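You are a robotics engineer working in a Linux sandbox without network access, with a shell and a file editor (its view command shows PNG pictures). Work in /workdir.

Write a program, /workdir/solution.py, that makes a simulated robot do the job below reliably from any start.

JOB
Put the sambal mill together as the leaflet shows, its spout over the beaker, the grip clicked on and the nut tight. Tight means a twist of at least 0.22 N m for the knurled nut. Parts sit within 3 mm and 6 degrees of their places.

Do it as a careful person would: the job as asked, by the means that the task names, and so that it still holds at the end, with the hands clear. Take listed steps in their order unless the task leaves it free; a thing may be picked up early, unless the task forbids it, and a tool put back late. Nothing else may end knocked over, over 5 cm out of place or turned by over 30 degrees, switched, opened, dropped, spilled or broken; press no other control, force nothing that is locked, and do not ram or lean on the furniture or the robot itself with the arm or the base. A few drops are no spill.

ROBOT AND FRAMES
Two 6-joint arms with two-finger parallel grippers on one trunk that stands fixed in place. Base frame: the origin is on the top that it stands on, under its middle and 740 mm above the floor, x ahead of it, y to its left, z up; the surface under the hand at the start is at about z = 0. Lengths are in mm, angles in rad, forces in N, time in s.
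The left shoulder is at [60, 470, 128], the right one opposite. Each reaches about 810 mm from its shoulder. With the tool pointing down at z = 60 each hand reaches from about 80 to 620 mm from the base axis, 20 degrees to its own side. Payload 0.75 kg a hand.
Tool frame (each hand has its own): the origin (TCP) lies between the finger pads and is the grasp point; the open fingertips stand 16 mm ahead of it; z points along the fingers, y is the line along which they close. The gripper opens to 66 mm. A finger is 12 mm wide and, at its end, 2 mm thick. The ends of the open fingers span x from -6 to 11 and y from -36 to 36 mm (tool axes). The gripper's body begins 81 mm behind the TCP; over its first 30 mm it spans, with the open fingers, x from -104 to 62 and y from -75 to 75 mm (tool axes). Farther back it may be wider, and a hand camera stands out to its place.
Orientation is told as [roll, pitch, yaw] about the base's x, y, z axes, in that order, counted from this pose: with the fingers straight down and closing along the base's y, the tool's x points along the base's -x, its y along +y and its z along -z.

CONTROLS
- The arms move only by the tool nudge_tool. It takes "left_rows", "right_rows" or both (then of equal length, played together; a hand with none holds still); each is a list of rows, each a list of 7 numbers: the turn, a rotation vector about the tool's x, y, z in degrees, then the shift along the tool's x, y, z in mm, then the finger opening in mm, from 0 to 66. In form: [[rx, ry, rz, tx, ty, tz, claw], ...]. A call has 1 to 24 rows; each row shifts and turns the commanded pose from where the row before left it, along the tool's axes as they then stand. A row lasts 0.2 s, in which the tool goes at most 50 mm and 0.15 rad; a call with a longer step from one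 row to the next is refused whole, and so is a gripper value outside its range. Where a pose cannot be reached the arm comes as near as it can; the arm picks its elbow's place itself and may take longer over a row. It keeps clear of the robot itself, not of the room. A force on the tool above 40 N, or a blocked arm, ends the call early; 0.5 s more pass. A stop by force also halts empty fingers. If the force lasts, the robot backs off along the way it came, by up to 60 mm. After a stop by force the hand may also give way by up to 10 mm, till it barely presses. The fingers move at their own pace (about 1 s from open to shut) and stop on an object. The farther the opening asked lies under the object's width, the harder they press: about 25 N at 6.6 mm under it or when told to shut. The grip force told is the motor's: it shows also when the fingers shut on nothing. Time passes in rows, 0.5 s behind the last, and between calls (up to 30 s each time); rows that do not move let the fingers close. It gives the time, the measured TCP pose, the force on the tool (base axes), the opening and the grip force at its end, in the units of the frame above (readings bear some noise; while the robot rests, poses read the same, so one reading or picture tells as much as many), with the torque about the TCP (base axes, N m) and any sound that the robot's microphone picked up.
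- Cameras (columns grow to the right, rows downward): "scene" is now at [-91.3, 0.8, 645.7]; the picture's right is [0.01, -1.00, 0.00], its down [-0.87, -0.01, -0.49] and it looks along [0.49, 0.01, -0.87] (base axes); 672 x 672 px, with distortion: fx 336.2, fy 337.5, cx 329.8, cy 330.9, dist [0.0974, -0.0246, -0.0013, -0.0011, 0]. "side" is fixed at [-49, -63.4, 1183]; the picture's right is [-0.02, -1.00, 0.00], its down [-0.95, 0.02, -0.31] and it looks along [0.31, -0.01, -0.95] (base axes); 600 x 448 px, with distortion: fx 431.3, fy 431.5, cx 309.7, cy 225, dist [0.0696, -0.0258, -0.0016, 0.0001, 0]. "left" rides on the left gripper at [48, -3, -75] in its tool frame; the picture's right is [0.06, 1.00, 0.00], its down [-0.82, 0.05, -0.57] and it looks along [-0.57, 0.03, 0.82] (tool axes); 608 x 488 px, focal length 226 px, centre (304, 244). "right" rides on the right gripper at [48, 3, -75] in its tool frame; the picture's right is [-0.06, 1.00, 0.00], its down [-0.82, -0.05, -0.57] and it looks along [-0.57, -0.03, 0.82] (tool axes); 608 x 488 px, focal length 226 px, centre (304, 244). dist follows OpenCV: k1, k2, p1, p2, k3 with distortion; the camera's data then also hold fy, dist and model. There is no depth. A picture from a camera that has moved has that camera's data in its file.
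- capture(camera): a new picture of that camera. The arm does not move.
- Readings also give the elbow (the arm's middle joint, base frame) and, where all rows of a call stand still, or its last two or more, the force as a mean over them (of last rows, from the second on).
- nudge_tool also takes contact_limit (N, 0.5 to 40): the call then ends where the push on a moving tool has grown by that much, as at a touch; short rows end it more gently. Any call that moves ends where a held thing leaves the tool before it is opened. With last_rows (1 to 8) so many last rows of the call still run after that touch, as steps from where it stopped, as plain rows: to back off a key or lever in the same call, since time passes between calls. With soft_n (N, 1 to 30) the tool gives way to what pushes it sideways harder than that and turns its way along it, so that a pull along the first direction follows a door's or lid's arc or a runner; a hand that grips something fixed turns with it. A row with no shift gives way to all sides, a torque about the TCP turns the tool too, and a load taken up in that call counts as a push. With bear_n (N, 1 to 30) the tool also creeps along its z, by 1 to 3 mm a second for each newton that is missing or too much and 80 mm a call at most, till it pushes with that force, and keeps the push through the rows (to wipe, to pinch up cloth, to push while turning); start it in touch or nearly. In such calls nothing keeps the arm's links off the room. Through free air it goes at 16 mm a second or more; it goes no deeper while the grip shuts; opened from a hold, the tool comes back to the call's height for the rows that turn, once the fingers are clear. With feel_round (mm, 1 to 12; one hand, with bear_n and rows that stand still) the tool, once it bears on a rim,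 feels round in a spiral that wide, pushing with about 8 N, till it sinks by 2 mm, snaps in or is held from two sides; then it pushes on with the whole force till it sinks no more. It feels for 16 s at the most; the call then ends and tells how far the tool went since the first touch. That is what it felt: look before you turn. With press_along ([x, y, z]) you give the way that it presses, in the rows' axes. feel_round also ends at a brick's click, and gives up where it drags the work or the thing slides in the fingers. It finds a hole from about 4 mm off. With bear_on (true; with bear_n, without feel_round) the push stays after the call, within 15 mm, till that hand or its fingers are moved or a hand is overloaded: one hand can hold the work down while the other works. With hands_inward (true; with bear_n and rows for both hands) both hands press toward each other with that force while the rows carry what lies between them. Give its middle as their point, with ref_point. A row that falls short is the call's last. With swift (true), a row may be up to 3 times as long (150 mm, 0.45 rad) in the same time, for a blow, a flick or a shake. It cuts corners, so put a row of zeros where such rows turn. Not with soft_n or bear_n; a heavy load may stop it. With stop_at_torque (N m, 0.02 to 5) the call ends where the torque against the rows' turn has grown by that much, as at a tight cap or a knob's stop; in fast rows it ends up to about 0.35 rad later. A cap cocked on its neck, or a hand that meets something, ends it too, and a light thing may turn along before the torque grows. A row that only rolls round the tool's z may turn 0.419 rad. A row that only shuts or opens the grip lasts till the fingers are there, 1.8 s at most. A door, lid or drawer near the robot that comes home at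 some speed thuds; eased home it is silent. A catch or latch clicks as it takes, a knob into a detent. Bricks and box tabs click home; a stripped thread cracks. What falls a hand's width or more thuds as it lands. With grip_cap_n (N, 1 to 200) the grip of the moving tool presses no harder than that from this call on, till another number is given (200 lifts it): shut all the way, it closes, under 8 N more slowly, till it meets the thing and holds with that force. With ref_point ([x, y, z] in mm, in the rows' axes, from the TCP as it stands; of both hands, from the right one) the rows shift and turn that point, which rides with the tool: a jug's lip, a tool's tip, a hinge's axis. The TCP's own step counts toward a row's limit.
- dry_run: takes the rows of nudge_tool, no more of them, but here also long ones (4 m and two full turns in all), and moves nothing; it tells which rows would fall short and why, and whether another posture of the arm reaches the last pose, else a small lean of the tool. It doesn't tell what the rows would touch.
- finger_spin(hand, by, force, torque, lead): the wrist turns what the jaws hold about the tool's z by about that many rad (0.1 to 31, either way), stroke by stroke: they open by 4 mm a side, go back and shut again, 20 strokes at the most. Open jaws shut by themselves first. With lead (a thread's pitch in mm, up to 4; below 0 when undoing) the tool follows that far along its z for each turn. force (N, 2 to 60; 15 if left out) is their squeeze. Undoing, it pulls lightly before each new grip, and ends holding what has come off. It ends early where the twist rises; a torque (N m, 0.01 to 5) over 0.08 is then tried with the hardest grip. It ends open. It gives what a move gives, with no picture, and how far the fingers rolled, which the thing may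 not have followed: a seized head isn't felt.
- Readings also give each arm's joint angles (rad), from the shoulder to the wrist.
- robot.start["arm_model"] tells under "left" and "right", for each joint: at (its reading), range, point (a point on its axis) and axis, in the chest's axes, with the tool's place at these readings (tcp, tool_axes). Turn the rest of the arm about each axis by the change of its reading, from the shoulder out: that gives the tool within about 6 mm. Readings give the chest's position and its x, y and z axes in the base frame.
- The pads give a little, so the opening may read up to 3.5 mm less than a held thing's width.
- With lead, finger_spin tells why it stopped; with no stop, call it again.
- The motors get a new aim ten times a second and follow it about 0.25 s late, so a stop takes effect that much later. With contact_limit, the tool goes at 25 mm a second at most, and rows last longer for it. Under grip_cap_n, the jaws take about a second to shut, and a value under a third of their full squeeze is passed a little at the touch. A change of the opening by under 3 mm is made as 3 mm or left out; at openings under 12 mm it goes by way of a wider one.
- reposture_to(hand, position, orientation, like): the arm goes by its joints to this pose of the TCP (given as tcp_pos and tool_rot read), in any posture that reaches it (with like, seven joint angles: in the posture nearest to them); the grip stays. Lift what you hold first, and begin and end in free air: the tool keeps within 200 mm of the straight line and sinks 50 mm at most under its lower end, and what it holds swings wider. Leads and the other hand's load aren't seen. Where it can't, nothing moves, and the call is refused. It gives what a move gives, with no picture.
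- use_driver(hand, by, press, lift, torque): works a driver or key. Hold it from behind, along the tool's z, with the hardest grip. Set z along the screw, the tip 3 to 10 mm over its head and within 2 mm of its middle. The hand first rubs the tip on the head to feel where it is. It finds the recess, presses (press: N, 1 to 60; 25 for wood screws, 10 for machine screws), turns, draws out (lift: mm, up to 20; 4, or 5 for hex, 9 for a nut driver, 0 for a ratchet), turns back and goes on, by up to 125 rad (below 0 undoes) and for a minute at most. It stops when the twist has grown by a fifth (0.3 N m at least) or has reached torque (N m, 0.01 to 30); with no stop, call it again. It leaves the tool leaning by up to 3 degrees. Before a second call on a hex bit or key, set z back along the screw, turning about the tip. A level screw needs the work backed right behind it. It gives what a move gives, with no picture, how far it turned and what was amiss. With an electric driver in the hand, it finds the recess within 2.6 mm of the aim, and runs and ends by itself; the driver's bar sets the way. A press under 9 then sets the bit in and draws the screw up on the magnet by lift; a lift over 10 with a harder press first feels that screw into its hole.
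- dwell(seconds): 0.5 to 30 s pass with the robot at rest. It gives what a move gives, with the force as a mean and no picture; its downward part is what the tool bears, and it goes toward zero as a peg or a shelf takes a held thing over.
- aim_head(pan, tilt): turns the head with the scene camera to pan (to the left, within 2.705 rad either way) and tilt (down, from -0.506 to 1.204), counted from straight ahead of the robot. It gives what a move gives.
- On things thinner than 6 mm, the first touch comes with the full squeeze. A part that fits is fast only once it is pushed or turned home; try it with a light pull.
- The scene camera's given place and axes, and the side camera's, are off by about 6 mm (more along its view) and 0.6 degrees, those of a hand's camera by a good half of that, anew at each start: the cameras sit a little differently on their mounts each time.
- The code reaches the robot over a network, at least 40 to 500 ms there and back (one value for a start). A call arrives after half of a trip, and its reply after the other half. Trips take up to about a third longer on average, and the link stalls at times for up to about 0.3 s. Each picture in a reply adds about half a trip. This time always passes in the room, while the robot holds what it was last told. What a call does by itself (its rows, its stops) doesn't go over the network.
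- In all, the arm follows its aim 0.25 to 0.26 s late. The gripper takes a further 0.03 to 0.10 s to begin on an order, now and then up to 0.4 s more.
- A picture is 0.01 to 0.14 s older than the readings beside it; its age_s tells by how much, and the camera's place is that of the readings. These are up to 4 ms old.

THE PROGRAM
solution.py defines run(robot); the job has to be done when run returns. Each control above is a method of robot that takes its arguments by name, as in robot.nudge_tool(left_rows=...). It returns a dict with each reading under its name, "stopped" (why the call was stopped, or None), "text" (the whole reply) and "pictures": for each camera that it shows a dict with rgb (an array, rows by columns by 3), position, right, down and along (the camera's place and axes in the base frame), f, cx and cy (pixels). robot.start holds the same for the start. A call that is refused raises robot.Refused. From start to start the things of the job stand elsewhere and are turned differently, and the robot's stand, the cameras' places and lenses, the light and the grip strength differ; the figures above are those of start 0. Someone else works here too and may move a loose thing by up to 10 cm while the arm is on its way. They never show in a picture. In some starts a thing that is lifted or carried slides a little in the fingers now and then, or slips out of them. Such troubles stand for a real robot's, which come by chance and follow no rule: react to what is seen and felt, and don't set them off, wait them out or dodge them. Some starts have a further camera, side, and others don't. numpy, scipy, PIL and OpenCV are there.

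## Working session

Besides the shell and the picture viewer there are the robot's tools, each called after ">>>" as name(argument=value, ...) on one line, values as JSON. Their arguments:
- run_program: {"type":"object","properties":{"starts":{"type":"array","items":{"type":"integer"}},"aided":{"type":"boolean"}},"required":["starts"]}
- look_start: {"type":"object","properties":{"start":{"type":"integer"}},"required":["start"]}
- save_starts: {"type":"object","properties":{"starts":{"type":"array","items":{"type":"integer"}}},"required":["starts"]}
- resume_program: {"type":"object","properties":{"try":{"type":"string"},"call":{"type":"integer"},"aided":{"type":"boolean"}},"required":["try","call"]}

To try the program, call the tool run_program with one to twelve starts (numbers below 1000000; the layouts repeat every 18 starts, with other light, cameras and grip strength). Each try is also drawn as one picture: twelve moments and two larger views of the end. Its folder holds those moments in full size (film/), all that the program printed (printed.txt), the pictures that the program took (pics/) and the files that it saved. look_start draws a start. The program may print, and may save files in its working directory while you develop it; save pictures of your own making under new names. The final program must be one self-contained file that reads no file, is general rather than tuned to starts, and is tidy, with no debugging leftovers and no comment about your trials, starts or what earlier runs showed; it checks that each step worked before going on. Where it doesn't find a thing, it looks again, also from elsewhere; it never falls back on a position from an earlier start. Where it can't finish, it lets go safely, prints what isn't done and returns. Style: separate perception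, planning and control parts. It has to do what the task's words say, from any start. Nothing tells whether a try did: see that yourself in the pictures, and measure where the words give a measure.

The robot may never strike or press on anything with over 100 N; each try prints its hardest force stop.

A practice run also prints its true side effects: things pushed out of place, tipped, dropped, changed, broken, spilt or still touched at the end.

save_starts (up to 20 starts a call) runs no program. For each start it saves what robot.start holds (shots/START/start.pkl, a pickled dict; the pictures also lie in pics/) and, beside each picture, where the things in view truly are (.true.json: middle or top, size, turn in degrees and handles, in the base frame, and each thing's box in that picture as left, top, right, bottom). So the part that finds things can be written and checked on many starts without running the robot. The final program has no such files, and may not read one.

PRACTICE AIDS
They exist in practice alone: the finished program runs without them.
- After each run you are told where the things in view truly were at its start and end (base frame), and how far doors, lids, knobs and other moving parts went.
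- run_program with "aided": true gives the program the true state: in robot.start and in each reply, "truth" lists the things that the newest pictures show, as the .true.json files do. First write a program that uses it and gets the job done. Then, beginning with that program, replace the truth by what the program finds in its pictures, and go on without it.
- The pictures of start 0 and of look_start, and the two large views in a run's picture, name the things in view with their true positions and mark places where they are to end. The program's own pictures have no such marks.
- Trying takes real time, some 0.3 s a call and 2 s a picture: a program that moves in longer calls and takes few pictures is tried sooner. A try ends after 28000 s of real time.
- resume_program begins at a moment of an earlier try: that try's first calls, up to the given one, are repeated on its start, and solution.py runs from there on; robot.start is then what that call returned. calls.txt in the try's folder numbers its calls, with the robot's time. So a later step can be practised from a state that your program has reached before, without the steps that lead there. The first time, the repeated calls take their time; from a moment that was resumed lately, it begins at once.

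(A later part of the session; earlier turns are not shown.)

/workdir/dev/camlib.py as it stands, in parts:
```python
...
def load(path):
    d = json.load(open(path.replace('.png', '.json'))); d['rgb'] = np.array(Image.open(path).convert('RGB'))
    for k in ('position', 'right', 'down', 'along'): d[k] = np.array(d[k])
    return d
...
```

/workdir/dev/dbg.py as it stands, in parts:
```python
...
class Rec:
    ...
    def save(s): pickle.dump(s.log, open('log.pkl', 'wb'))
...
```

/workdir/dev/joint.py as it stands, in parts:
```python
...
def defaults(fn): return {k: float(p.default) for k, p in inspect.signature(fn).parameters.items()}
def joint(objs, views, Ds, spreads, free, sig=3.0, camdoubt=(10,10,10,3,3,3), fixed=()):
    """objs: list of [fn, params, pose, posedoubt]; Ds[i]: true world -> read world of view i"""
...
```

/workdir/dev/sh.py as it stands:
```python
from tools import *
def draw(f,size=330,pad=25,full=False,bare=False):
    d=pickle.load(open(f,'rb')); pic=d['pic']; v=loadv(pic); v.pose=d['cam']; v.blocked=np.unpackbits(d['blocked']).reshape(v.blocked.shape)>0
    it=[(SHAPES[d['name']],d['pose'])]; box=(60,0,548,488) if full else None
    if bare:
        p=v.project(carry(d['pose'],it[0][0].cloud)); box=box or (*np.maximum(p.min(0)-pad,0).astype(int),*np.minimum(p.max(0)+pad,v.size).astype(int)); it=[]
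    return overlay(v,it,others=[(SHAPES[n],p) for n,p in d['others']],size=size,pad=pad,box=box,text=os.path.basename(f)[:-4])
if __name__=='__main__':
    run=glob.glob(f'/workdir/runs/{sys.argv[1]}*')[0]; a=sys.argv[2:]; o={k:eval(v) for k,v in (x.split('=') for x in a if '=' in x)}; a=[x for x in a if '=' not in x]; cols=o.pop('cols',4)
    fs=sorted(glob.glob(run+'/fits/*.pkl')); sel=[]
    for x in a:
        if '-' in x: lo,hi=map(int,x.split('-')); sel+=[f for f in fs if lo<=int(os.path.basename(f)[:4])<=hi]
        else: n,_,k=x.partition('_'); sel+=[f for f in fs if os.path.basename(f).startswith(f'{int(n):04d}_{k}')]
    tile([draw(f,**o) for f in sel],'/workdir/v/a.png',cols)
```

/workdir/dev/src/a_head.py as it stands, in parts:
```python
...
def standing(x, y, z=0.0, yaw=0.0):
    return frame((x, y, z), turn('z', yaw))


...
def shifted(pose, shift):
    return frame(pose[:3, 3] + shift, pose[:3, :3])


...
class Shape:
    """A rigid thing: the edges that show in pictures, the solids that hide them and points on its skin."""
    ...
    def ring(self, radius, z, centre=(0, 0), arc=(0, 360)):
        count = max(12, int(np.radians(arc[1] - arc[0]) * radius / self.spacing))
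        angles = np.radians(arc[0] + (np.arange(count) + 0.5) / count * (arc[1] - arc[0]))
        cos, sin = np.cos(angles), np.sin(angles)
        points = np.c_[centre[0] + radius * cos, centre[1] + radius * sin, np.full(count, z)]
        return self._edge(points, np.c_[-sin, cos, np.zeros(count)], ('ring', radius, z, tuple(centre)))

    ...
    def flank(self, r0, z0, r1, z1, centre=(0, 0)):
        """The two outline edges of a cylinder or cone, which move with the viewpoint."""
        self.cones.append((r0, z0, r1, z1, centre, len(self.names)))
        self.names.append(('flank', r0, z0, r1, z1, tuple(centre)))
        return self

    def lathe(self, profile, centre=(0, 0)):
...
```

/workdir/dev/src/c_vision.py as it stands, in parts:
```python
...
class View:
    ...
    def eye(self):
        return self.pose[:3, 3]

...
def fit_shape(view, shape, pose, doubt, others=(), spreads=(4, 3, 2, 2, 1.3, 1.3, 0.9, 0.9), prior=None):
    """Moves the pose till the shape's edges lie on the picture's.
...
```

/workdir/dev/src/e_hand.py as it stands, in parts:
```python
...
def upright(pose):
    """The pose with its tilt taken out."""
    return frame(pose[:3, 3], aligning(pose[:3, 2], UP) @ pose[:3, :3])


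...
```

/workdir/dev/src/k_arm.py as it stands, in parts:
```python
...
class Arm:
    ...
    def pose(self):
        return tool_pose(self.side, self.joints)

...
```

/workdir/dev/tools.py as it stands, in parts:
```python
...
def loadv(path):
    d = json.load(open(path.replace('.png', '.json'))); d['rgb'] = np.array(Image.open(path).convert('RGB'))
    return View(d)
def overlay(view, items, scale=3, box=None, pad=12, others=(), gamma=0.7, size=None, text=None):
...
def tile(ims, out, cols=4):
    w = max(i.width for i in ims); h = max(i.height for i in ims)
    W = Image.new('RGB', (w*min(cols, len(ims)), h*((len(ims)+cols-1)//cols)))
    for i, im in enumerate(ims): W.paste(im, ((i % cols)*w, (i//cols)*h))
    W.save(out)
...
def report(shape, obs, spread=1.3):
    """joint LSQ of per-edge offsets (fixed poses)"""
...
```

View /workdir/v/a0.png

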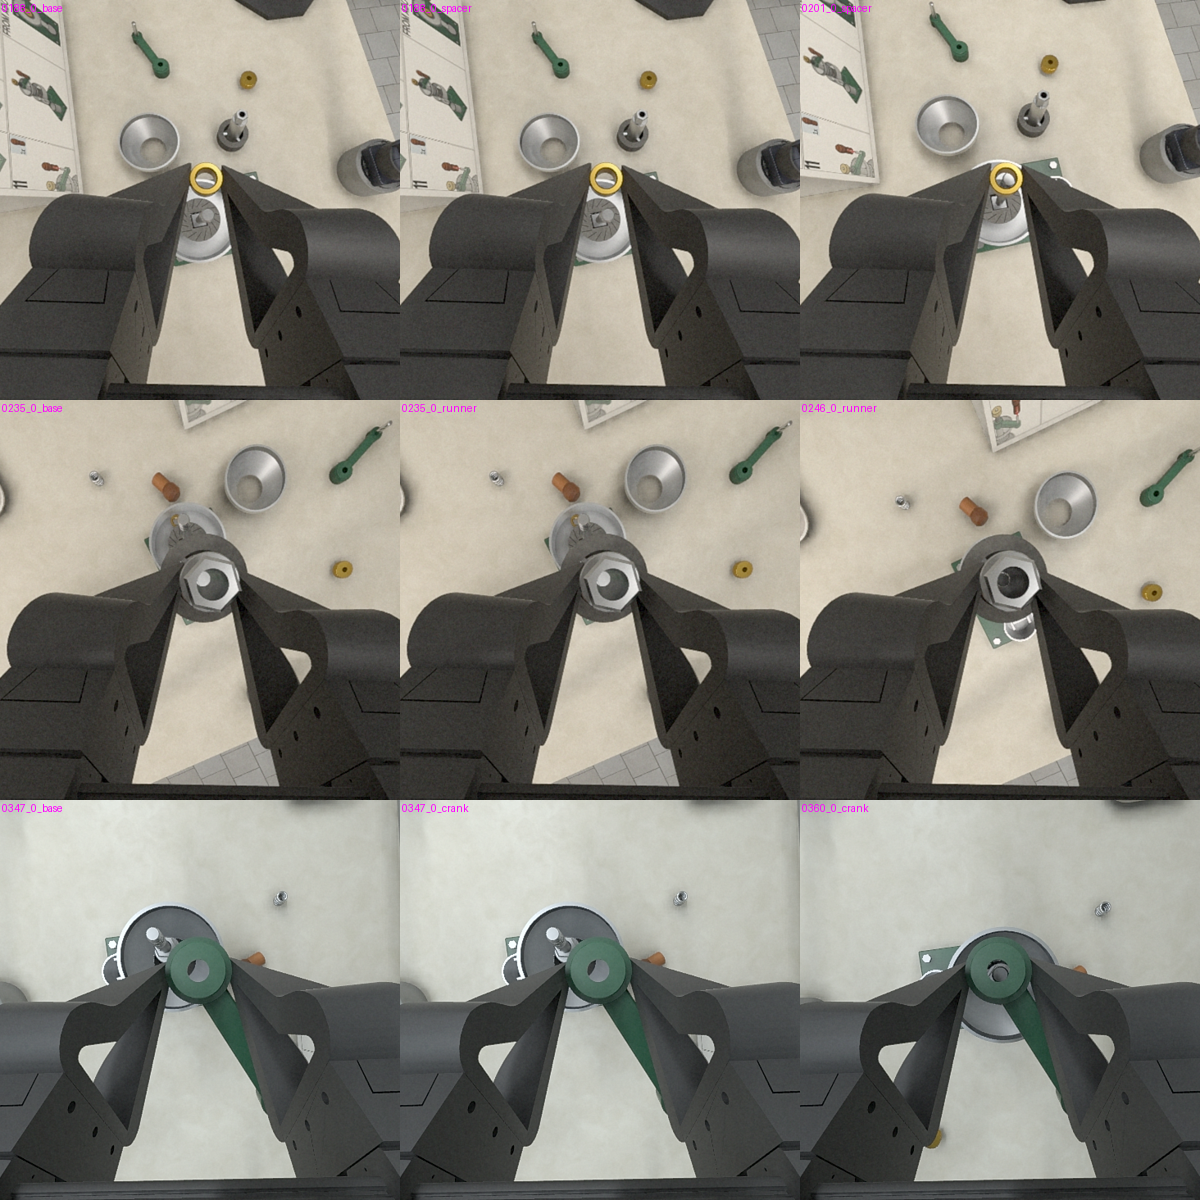

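View /workdir/v/a1.png

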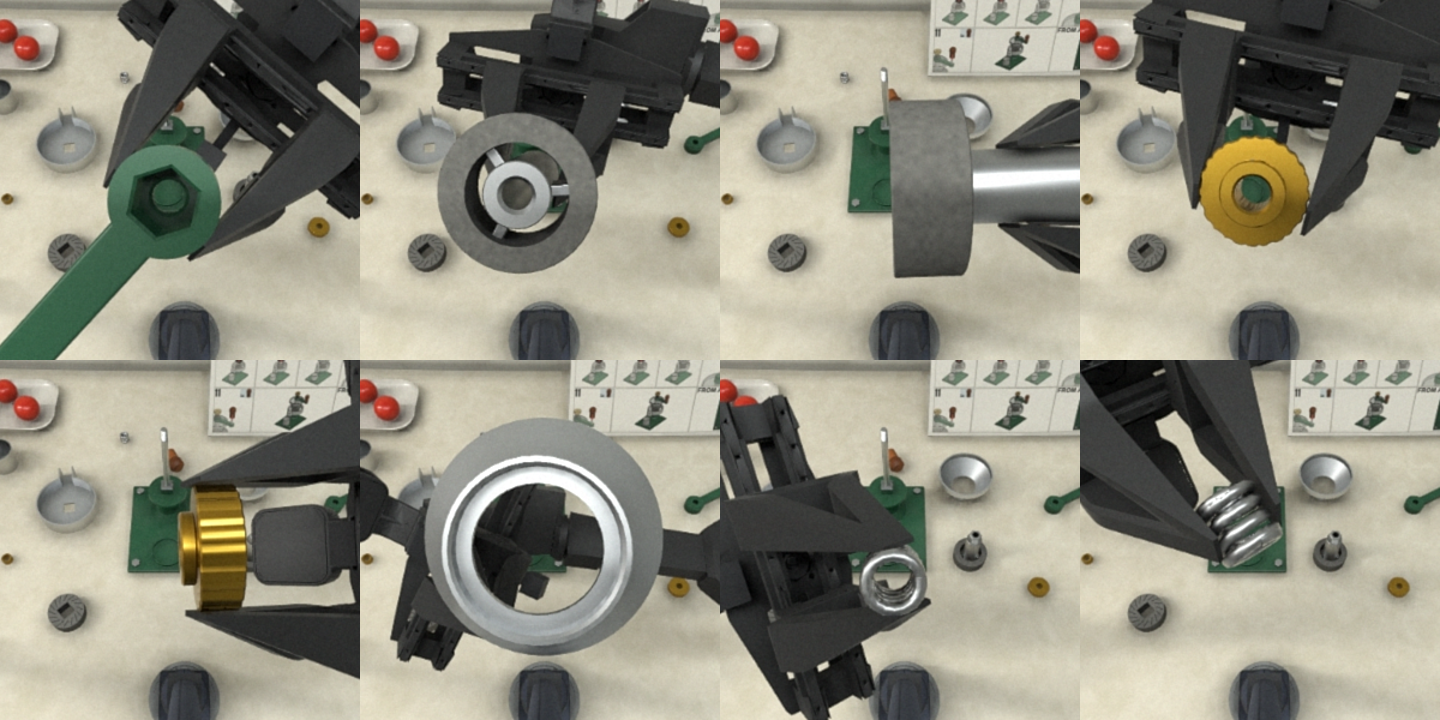

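```bash
cd /workdir/dev; python sh.py 016 219 221 231 274_0 size=400 cols=5 pad=10; cp ../v/a.png ../v/a0.png;  python sh.py 016 219 221 231 274_0 size=400 cols=5 pad=10 bare=True; python - <<'E'
from PIL import Image
a=Image.open('/workdir/v/a0.png'); b=Image.open('/workdir/v/a.png')
W=Image.new('RGB',(max(a.width,b.width),a.height+b.height)); W.paste(a,(0,0)); W.paste(b,(0,a.height)); W.save('/workdir/v/a.png')
E
cat joint.py | head -70
```

```text
import sys; sys.path.insert(0,'/workdir/dev')
from tools import *
from m1 import fingermask
import inspect
def defaults(fn): return {k: float(p.default) for k, p in inspect.signature(fn).parameters.items()}
def joint(objs, views, Ds, spreads, free, sig=3.0, camdoubt=(10,10,10,3,3,3), fixed=()):
    """objs: list of [fn, params, pose, posedoubt]; Ds[i]: true world -> read world of view i"""
    idx = []
    for k, (fn, par, pose, pd) in enumerate(objs):
        idx += [(k, n) for n in par if k in free and n not in fixed]
    npar = len(idx); no = len(objs); N = npar + 6*no + 6*len(views)
    p0 = [o[2].copy() for o in objs]; v0 = {kn: objs[kn[0]][1][kn[1]] for kn in idx}
    for sp in spreads:
        shapes = [o[0](**o[1]) for o in objs]
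        pert = {(k, n): objs[k][0](**{**objs[k][1], n: objs[k][1][n]+0.002}) for k, n in idx}
        H = np.zeros((N, N)); g = np.zeros(N); sc = []
        for i, v in enumerate(views):
            tot = [0, 1e-9]
            for k, s in enumerate(shapes):
                P = Ds[i] @ objs[k][2]
                oth = [(shapes[j], Ds[i] @ objs[j][2]) for j in range(no) if j != k]
                t = Trace(v, s, P, oth)
                if len(t.points) < 8: continue
                off, w, ch = t.match(P, sp); tot[0] += w.sum(); tot[1] += t.lengths.sum(); w = w*0.4/max(sp, 1)
                eye = carry(inverse(P), v.eye); allp = s.edges(eye)[0]
                from scipy.spatial import cKDTree
                keep = cKDTree(allp).query(t.points)[1]
                J = np.zeros((len(off), N)); pull = ch[:, :3] @ P[:3, :3]
                for a, (kk, n) in enumerate(idx):
                    if kk == k:
                        q = pert[kk, n].edges(eye)[0]
                        if len(q) == len(allp): J[:, a] = ((q[keep]-allp[keep])*pull).sum(1)/0.002
                J[:, npar+6*k:npar+6*k+6] = ch
                W = carry(P, t.points)
                J[:, npar+6*no+6*i:npar+6*no+6*i+6] = np.c_[ch[:, :3], np.radians(np.cross(W-v.eye, ch[:, :3]))]
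                H += J.T @ (J*w[:, None]); g += J.T @ (w*off)
            sc.append(tot[0]/tot[1])
            a = npar+6*no+6*i; H[a:a+6, a:a+6] += np.diag(1/np.array(camdoubt)**2.)
        for a, kn in enumerate(idx): H[a, a] += 1/sig**2; g[a] += (v0[kn]-objs[kn[0]][1][kn[1]])/sig**2
        for k in range(no):
            a = npar+6*k; B = np.diag(1/np.array(objs[k][3])**2.); H[a:a+6, a:a+6] += B; g[a:a+6] += B @ step_between(objs[k][2], p0[k])
        d = np.linalg.solve(H, g)
        for a, (k, n) in enumerate(idx): objs[k][1][n] += d[a]
        for k in range(no): objs[k][2] = stepped(objs[k][2], d[npar+6*k:npar+6*k+6])
        for i, v in enumerate(views):
            e = frame(v.eye); Ds[i] = stepped(e, d[npar+6*no+6*i:][:6]) @ inverse(e) @ Ds[i]
    sd = np.sqrt(np.diag(np.linalg.inv(H)))
    for k in free:
        print(objs[k][0].__name__, ','.join('%s=%.1f' % (n, objs[k][1][n]) + ('?' if sd[a] > 0.5 else '') for a, (kk, n) in enumerate(idx) if kk == k), '| pose', objs[k][2][:3, 3], rotvec(objs[k][2][:3, :3]))
    print('scores', np.array(sc))
def beaker(R=28,H=45,RI=26.5,RB=28,FL=2,RF=26):
    s=Shape(); s.lathe([(0,0),(RB,0),(R,H),(RI,H),(RF,FL),(0,FL)]); return s.ring(R,H).ring(RI,H).ring(RB,0).ring(RF,FL).flank(RB,0,R,H)
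def pan(R=55,H=28,RI=51,FL=3,SQ=20,SL=80,SO=14,SI=11,SH=28):
    s=Shape(); s.lathe([(0,0),(R,0),(R,H),(RI,H),(RI,FL),(0,FL)]); sq=regular(4,SQ); s.prism(sq,-1,FL,False).loop(sq,FL)
    s.prism(rectangle(-SO,SO,-SL,-50),0,SH).prism(rectangle(-SI,SI,-SL-1,-45),FL,H+1,False)
    s.ring(R,H,arc=(-75,255)).ring(RI,H,arc=(-77,257)).ring(R,0,arc=(-75,255)).ring(RI,FL,arc=(-77,257)).flank(R,0,R,H)
    for g in (-1,1):
        s.line((g*SO,-54,SH),(g*SO,-SL,SH)).line((g*SI,-51,SH),(g*SI,-SL,SH)).line((g*SO,-54,0),(g*SO,-SL,0)).line((g*SO,-SL,0),(g*SO,-SL,SH)).line((g*SI,-51,FL),(g*SI,-SL,FL))
    return s.line((-SO,-SL,FL),(SO,-SL,FL))
def stone(R=29,H=22,SQ=19.5):
    s=Shape(); s.lathe([(0,0),(R,0),(R,H),(0,H)]); sq=regular(4,SQ); return s.prism(sq,-1,H+1,False).loop(sq,H).ring(R,H).ring(R,0).flank(R,0,R,H)
def spacer(R=9,H=10,RI=6):
    s=Shape(0.8); s.lathe([(RI,0),(R,0),(R,H),(RI,H)]); return s.ring(R,H).ring(R,0).ring(RI,H).ring(RI,0).flank(R,0,R,H)
def runner(R=29,H=26,RI=19,RT=12,TZ=68,AF=18,HZ=78.5,TOP=80,RB=5.5,AT=15.5):
    s=Shape(1.2); s.lathe([(RI,0),(R,0),(R,H),(RI,H)]).lathe([(RB,0),(RT,0),(RT,TZ),(RB,TZ)])
    hx=regular(6,AF,30); s.prism(hx,TZ-1,HZ).loop(hx,HZ).loop(hx,TZ).posts(hx,TZ,HZ).loop(regular(6,AT,30),TOP)
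    return s.ring(R,H).ring(R,0).ring(RI,H).flank(R,0,R,H).flank(RT,H,RT,TZ).ring(RT,TZ).ring(RB,TOP)
def hopper(R=51,H=46,RI=48,LZ=36,LI=37,RH=21,HZ=15,RS=33,SZ=7,RN=27,NZ=14):
    s=Shape(); s.lathe([(RS-3,0),(RS,0),(RS,SZ),(RN,NZ),(R,LZ),(R,H),(RI,H),(RI,LI),(RH,HZ),(RH,HZ-3),(RS-3,SZ)])
    return s.ring(R,H).ring(RI,H).ring(R,LZ).ring(RI,LI).ring(RH,HZ).ring(RS,0).ring(RS,SZ).flank(R,LZ,R,H).flank(RS,0,RS,SZ).flank(RN,NZ,R,LZ)
```

View /workdir/v/a.png

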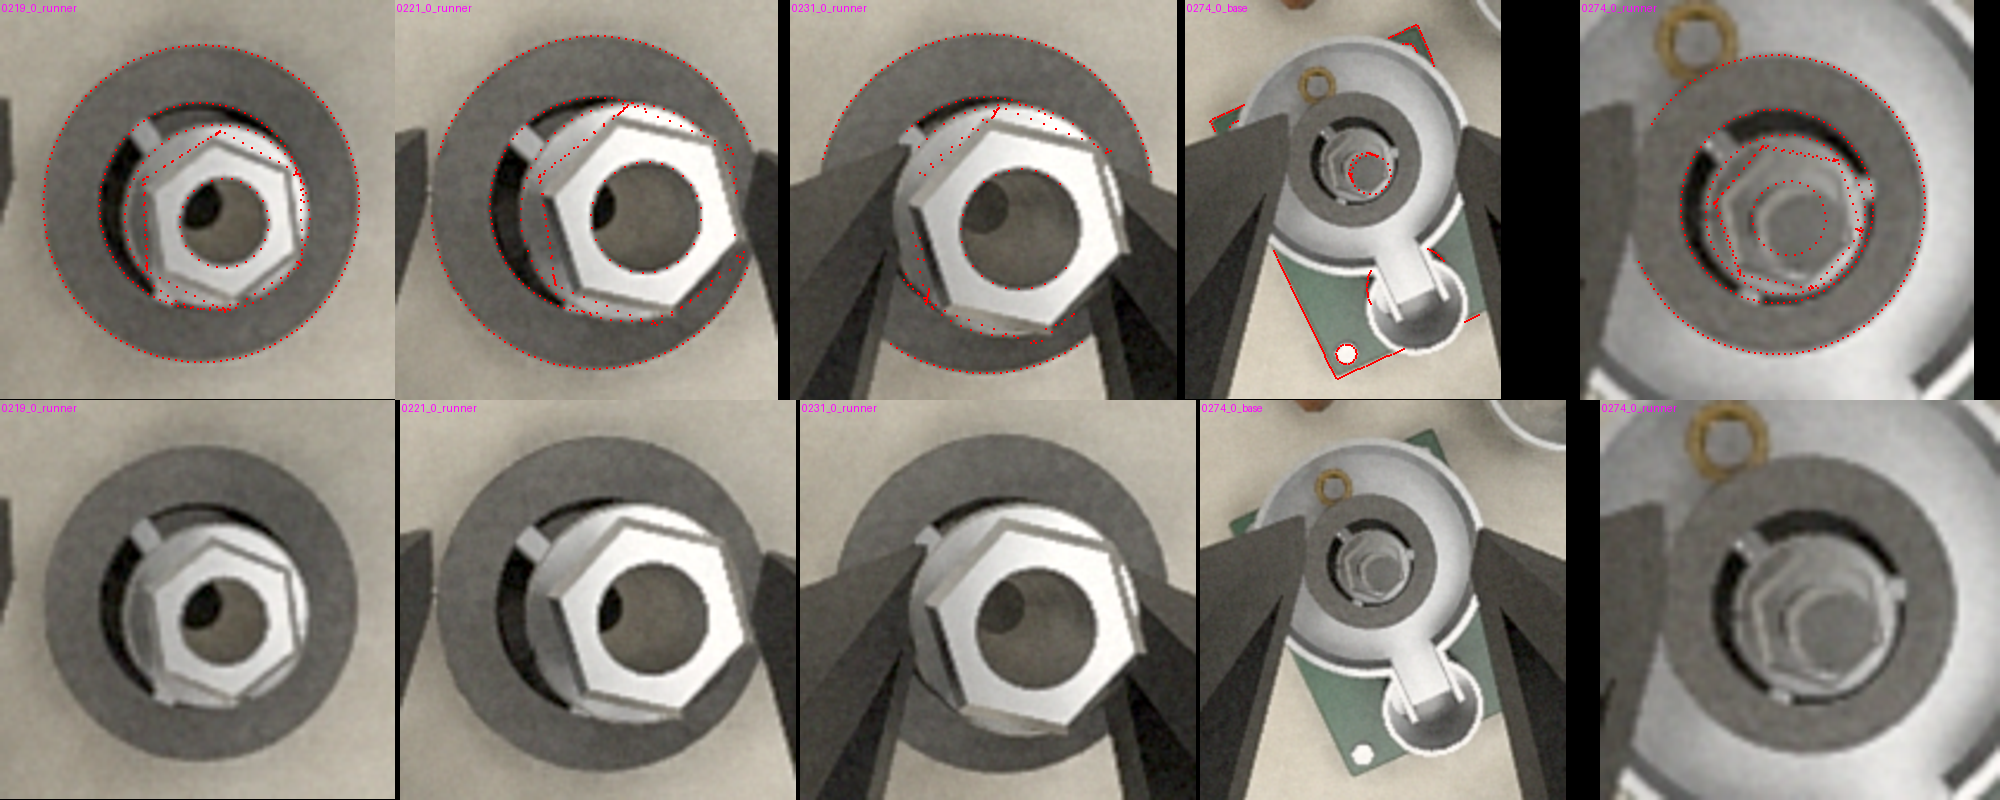

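```bash
cd /workdir/dev; cat > j4.py <<'E'
from joint import *
def loadfit(f):
    d=pickle.load(open(f,'rb')); v=loadv(d['pic']); v.pose=d['cam']; v.blocked=np.unpackbits(d['blocked']).reshape(v.blocked.shape)>0
    return v,d['pose']
def F(run,pat): return sorted(glob.glob(f'/workdir/runs/{run}*/fits/{pat}.pkl'))
def refit(fn,files,yaws=(0,),fixed=(),spreads=(2,1.5,1.3,1,1,.8,.8,.8),par=None,cd=(.5,.5,.5,.2,.2,.2),size=330,doubt=(2,2,1,1,1,5)):
    par={**defaults(fn),**(par or {})}; views=[];Ds=[]
    for f in files:
        v,p=loadfit(f) if isinstance(f,str) else f
        fit=max((fit_shape(v,fn(**par),p@standing(0,0,0,y),doubt,spreads=(2,2,1.3,1.3,.9,.9)) for y in yaws),key=lambda f:f.score)
        views.append(v);Ds.append(fit.pose)
    objs=[[fn,par,np.eye(4),(.01,)*6]]
    joint(objs,views,Ds,spreads,[0],fixed=fixed,camdoubt=cd)
    tile([overlay(v,[(fn(**par),D)],size=size,pad=8) for v,D in zip(views,Ds)],'/workdir/v/a.png',5)
    return par,Ds
if __name__=='__main__':
    fs=F('016','0219*')+F('016','0221*')+F('016','0231*')+F('016','0235_0_runner')+F('018','*runner')
    print(fs)
    refit(runner,fs,range(0,60,6),par=dict(H=21.5,RI=18.8,RT=12.5,TZ=67,AF=19,HZ=78.5,AT=16.3,RB=5.4),fixed=('R','TOP','RT'))
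E
python j4.py
```

```text
['/workdir/runs/016_start0/fits/0219_0_runner.pkl', '/workdir/runs/016_start0/fits/0221_0_runner.pkl', '/workdir/runs/016_start0/fits/0231_0_runner.pkl', '/workdir/runs/016_start0/fits/0235_0_runner.pkl', '/workdir/runs/018_start0/fits/0222_0_runner.pkl', '/workdir/runs/018_start0/fits/0224_0_runner.pkl', '/workdir/runs/018_start0/fits/0231_0_runner.pkl']
runner H=21.0,RI=19.0,TZ=66.0,AF=17.9,HZ=79.4,RB=5.5,AT=15.8 | pose [0. 0. 0.] [-0.  0. -0.]
scores [0.7  0.76 0.74 0.64 0.71 0.8  0.81]
```

View /workdir/v/a.png

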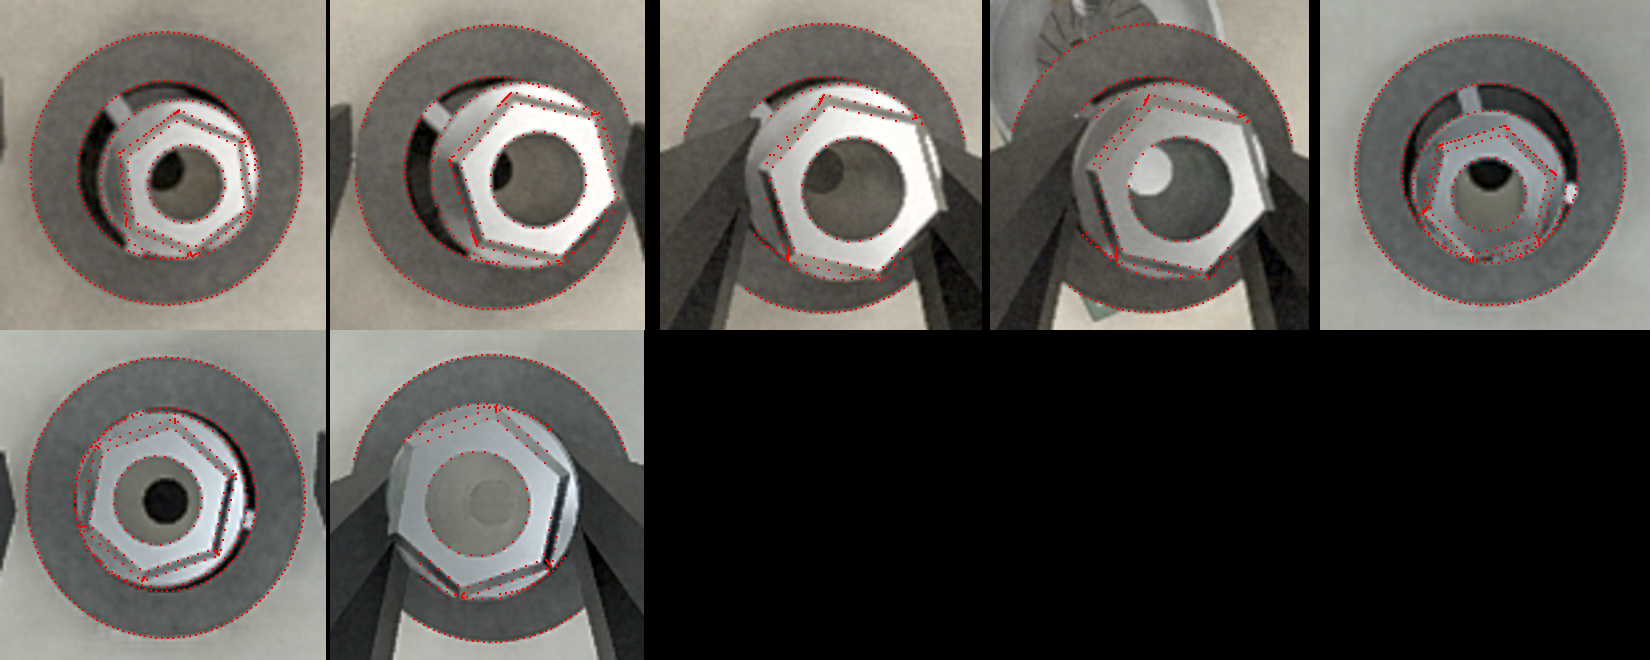

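```bash
cd /workdir/dev; ls ../runs/018_start0/fits | grep -v base | tr '\n' ' '; python - <<'E'
from PIL import Image
import numpy as np
im=Image.open('/workdir/runs/018_start0/pics/166_scene.png').convert('RGB').crop((250,290,380,420))
im=Image.fromarray((255*(np.array(im)/255.)**0.55).astype('uint8')).resize((650,650),Image.BICUBIC)
b=Image.open('/workdir/runs/018_start0/pics/309_scene.png').crop((280,260,380,360)).resize((650,650),Image.BICUBIC)
W=Image.new('RGB',(1300,650)); W.paste(im,(0,0)); W.paste(b,(650,0)); W.save('/workdir/v/a0.png')
E
python sh.py 018 280-310 size=330 cols=4 pad=12 bare=True
```

```text
0124_0_crank.pkl 0127_0_crank.pkl 0135_0_crank.pkl 0158_0_nut.pkl 0161_0_nut.pkl 0168_0_nut.pkl 0190_0_hopper.pkl 0192_0_hopper.pkl 0201_0_hopper.pkl 0222_0_runner.pkl 0224_0_runner.pkl 0231_0_runner.pkl 0255_0_spring.pkl 0257_0_spring.pkl 0264_0_spring.pkl Traceback (most recent call last):
  File "/workdir/dev/sh.py", line 14, in <module>
    tile([draw(f,**o) for f in sel],'/workdir/v/a.png',cols)
    ~~~~^^^^^^^^^^^^^^^^^^^^^^^^^^^^^^^^^^^^^^^^^^^^^^^^^^^^
  File "/workdir/dev/tools.py", line 30, in tile
    w = max(i.width for i in ims); h = max(i.height for i in ims)
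ValueError: max() iterable argument is empty
```

View /workdir/v/a0.png

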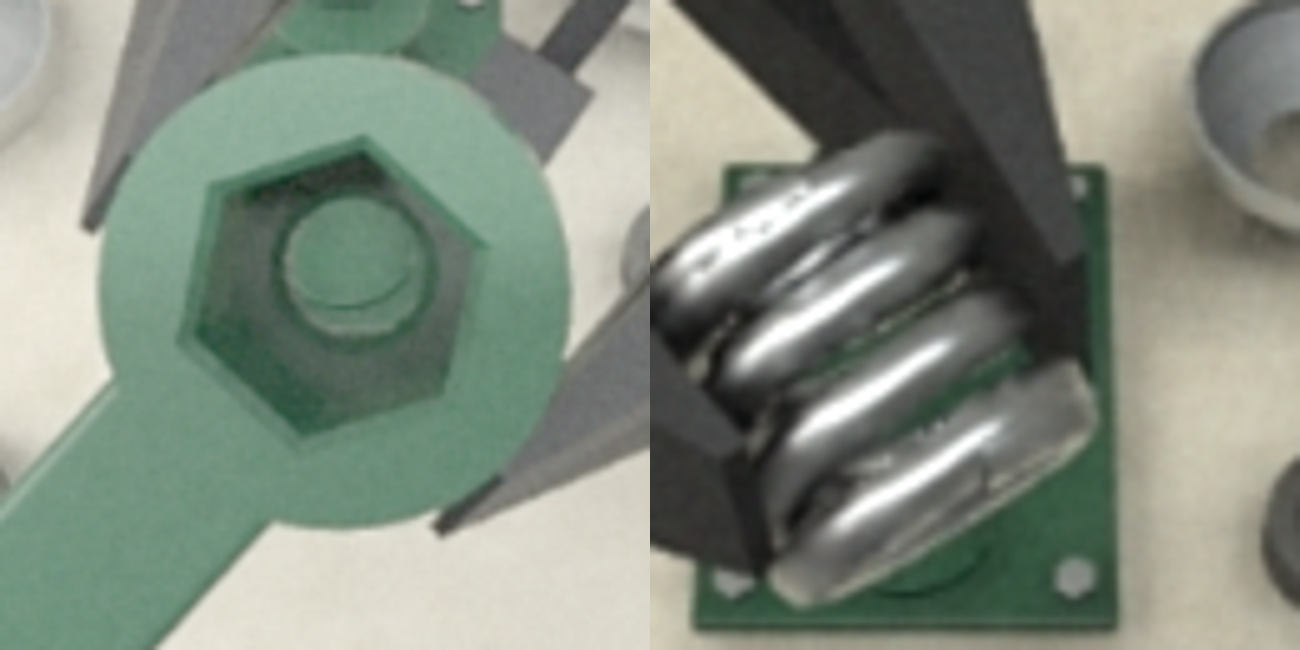

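View /workdir/v/a.png

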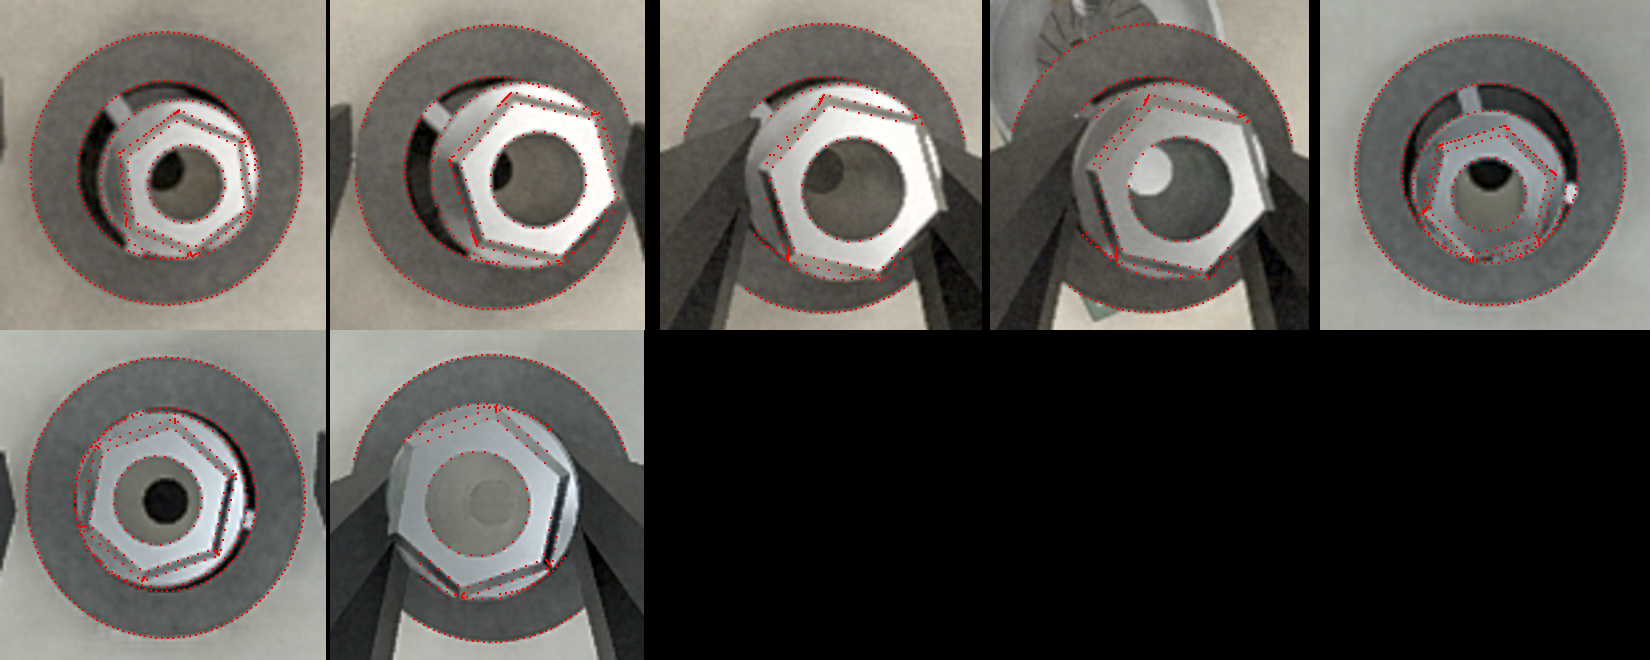

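```bash
cd /workdir/dev; python sh.py 018 255-264 158-168 size=300 cols=6 pad=12 bare=True; cp ../v/a.png ../v/a0.png;python sh.py 018 255-264 158-168 size=300 cols=6 pad=12; python - <<'E'
from PIL import Image
a=Image.open('/workdir/v/a0.png'); b=Image.open('/workdir/v/a.png')
W=Image.new('RGB',(max(a.width,b.width),a.height+b.height)); W.paste(a,(0,0)); W.paste(b,(0,a.height)); W.save('/workdir/v/a.png')
E
python - <<'E'
import json
for t in json.load(open('/workdir/shots/0/pics/000_scene.true.json')) if 0 else []: print(t)
import glob
f=glob.glob('/workdir/shots/0/pics/*scene*true*')[0]
d=json.load(open(f)); d=d if isinstance(d,list) else d.get('things',d)
for t in d: print({k:v for k,v in t.items() if k!='box'})
E
```

```text
{'name': 'steel beaker', 'centre': [452.0, 362.0, 23.0], 'size': [56.0, 56.0, 45.0], 'yaw': 81.0, 'tilt': 0, 'foot_top_z': [0.0, 45.0]}
{'name': 'spouted catch pan', 'centre': [360.0, 222.0, 14.0], 'size': [110.0, 135.0, 28.0], 'yaw': 98.0, 'tilt': 0, 'foot_top_z': [0.0, 28.0]}
{'name': 'grooved bed stone', 'centre': [136.0, 192.0, 11.0], 'size': [58.0, 58.0, 22.0], 'yaw': 44.0, 'tilt': 0, 'foot_top_z': [0.0, 22.0]}
{'name': 'brass spacer', 'centre': [237.0, 312.0, 5.0], 'size': [18.0, 18.0, 10.0], 'yaw': 137.0, 'tilt': 0, 'foot_top_z': [0.0, 10.0]}
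{'name': 'runner stone', 'centre': [242.0, -116.0, 40.0], 'size': [58.0, 58.0, 80.0], 'yaw': -6.0, 'tilt': 0, 'foot_top_z': [0.0, 80.0]}
{'name': 'mill hopper', 'centre': [394.0, -116.0, 23.0], 'size': [102.0, 102.0, 46.0], 'yaw': 91.0, 'tilt': 0, 'foot_top_z': [0.0, 46.0]}
{'name': 'crank arm', 'centre': [367.0, -318.0, 18.0], 'size': [113.0, 34.0, 35.0], 'yaw': -66.0, 'tilt': 0, 'foot_top_z': [0.0, 35.0]}
{'name': 'pressure spring', 'centre': [522.0, 126.0, 9.0], 'size': [19.0, 19.0, 18.0], 'yaw': -74.0, 'tilt': 0, 'foot_top_z': [0.0, 18.0]}
{'name': 'knurled nut', 'centre': [182.0, -227.0, 8.0], 'size': [34.0, 34.0, 15.0], 'yaw': -113.0, 'tilt': 0, 'foot_top_z': [0.0, 15.0]}
{'name': 'wooden crank grip', 'centre': [456.0, 21.0, 14.0], 'size': [30.0, 30.0, 48.0], 'yaw': 23.0, 'tilt': 84, 'foot_top_z': [-3.0, 32.0]}
{'name': 'leaflet', 'centre': [625.0, -262.0, 133.0], 'size': [420.0, 193.0, 265.0], 'yaw': -91.0, 'tilt': 0, 'foot_top_z': [0.0, 265.0]}
```

View /workdir/v/a.png

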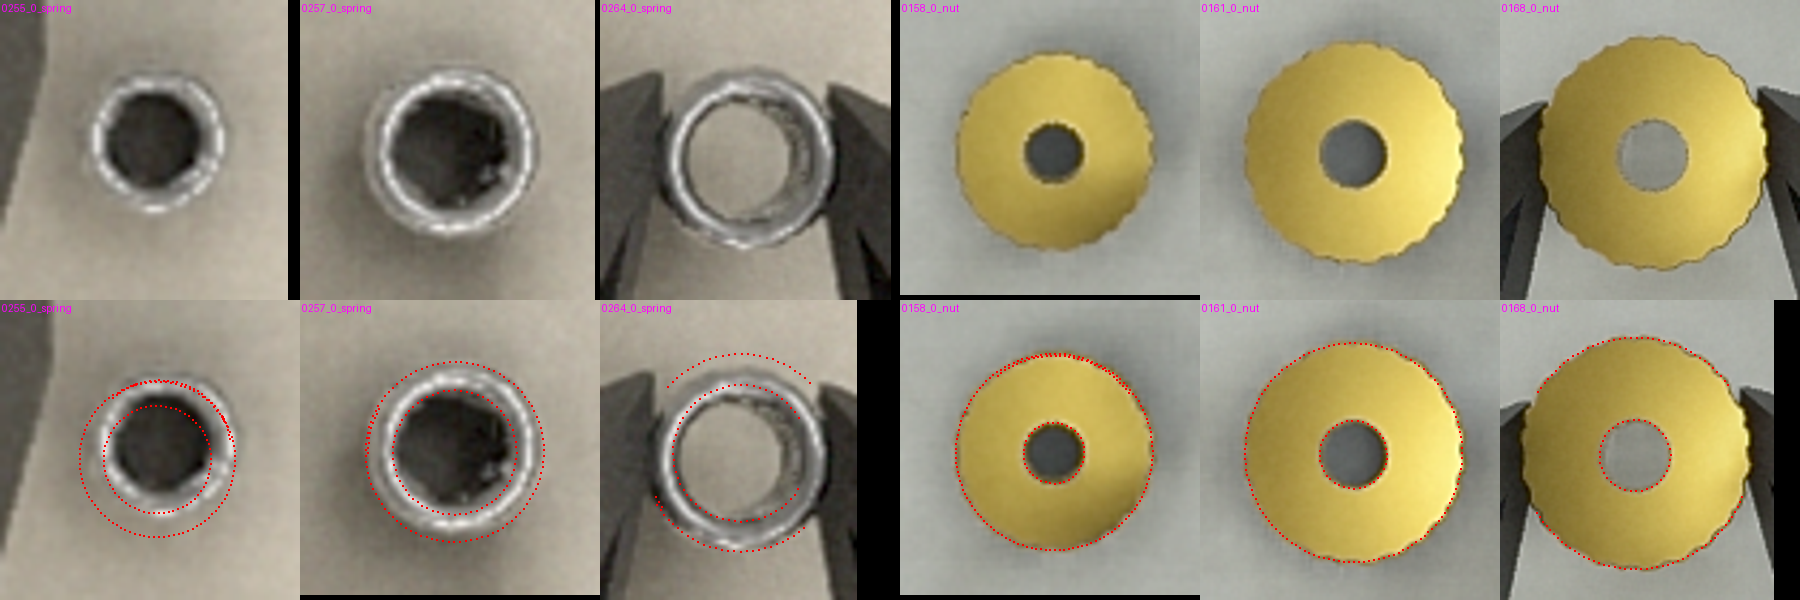

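```bash
cd /workdir/dev; cat > j5.py <<'E'
from j4 import *
def spring(R=8.4,RI=5.9,Z=16.7,RB=5.9,ZB=1.3):
    s=Shape(0.6); s.lathe([(RI,0),(R,0),(R,17.2),(RI,17.2)]); return s.ring(R,Z).ring(RI,Z).ring(RB,ZB).flank(R,ZB,R,Z).ring(R,ZB)
fs=F('018','*spring')+F('016','*spring')
refit(spring,fs,fixed=('Z','ZB'),doubt=(2,2,.5,.5,.5,5),size=250,cd=(.3,.3,.3,.1,.1,.1)); os.system('cp ../v/a.png ../v/a0.png')
fs=F('014','*beaker')
refit(beaker,fs,par=dict(RB=26,RI=26,RF=23),fixed=('R','H','FL'),doubt=(2,2,.5,.5,.5,5),size=250,cd=(.3,.3,.3,.1,.1,.1))
a=Image.open('/workdir/v/a0.png'); b=Image.open('/workdir/v/a.png')
W=Image.new('RGB',(max(a.width,b.width),a.height+b.height)); W.paste(a,(0,0)); W.paste(b,(0,a.height)); W.save('/workdir/v/a.png')
E
python j5.py
```

```text
spring R=8.0,RI=6.3,RB=6.3 | pose [-0.  0.  0.] [ 0. -0. -0.]
scores [0.5  0.67 0.57 0.44]
beaker RI=25.9,RB=26.0?,RF=23.0? | pose [ 0.  0. -0.] [-0.  0. -0.]
scores [0.5  0.62 0.71 0.63 0.62 0.62 0.61 0.6 ]
```

View /workdir/v/a.png

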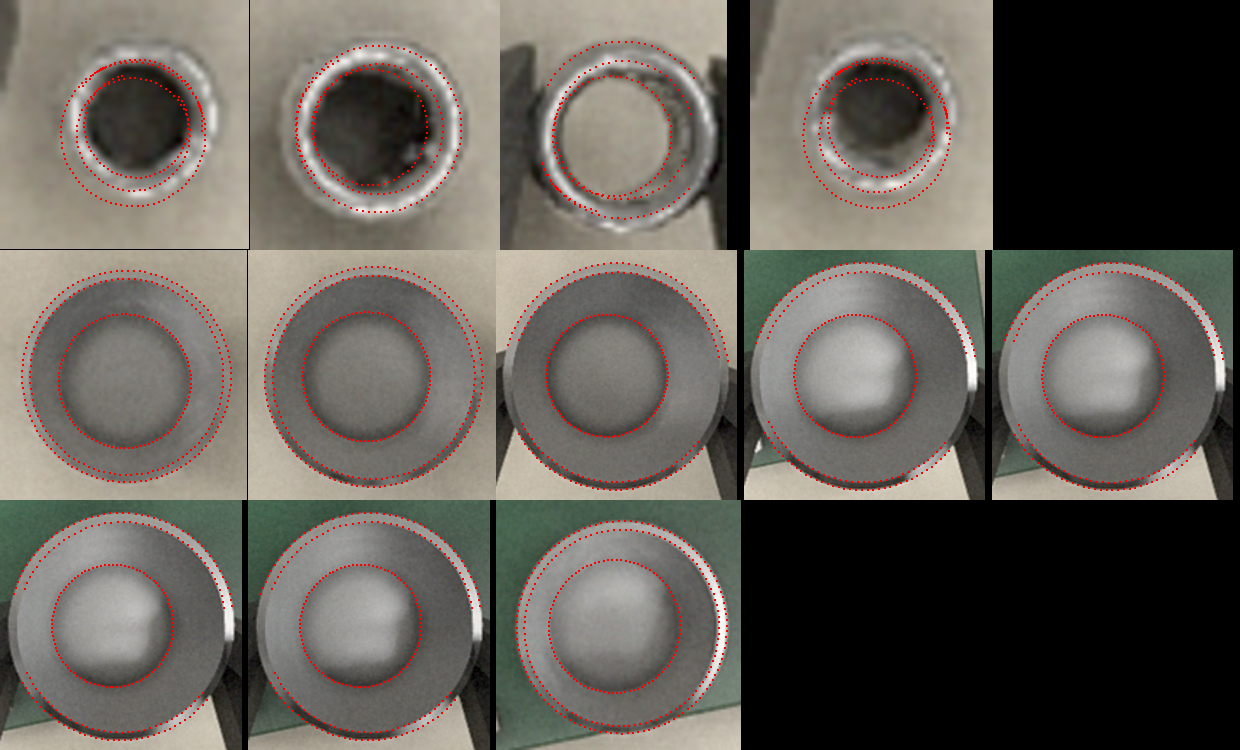

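```bash
cd /workdir/dev; cat > j6.py <<'E'
from j4 import *
def spring(R=8.1,RI=6.0,Z=16.7,RB=5.8,ZB=1.3):
    s=Shape(0.6); s.lathe([(RI,0),(R,0),(R,17.2),(RI,17.2)]); return s.ring(R,Z).ring(RI,Z).ring(RB,ZB).flank(R,ZB,R,Z).ring(R,ZB)
ims=[];obs=[]
for f in F('018','*spring')+F('016','*spring'):
    v,p=loadfit(f); p=upright(p); s=spring(); fits=[]
    for dx in np.arange(-3,3.1,1):
        for dy in np.arange(-3,3.1,1):
            fits.append(fit_shape(v,s,shifted(p,(dx,dy,0)),(3,3,1,.6,.6,1),spreads=(1.3,1,.9,.9)))
    fits.sort(key=lambda f:-f.score); u=[]
    for g in fits:
        if all(np.linalg.norm(g.pose[:2,3]-h.pose[:2,3])>.7 for h in u): u.append(g)
    print([(round(g.score,2),(g.pose[:3,3]-p[:3,3]).round(1)) for g in u[:3]])
    ims.append(overlay(v,[(s,u[0].pose)],size=250,pad=8)); obs.append((v,u[0].pose,()))
report(s,obs)
tile(ims,'/workdir/v/a.png',5)
E
python j6.py
```

```text
[(0.78, array([-0. , -1.5,  0. ])), (0.72, array([-0.1, -2.2,  0.3])), (0.71, array([-1.4, -1.6, -0.2]))]
[(0.82, array([ 0.1, -0.5,  0.7])), (0.82, array([-0.7,  0.3, -0.1])), (0.79, array([ 0.1,  0.4, -0.1]))]
[(0.72, array([-0.1,  0. ,  0.7])), (0.68, array([-0.7,  0.7, -1.7])), (0.68, array([ 0.8, -1. ,  0.4]))]
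[(0.71, array([-1. , -3. , -0.5])), (0.7, array([ 0.2, -3.9,  0.6])), (0.69, array([ 1.4, -2.8, -0.2]))]
['ring',8.1,16.7,[0,0]] d [-0.11  1.22] q 0.61 L 323
['ring',6.0,16.7,[0,0]] d [ 0.11 -1.2 ] q 0.73 L 254
['ring',5.8,1.3,[0,0]] d [ 0.2  -0.36] q 0.65 L 227
['ring',8.1,1.3,[0,0]] d [-0.1   0.17] q 0.63 L 121
```

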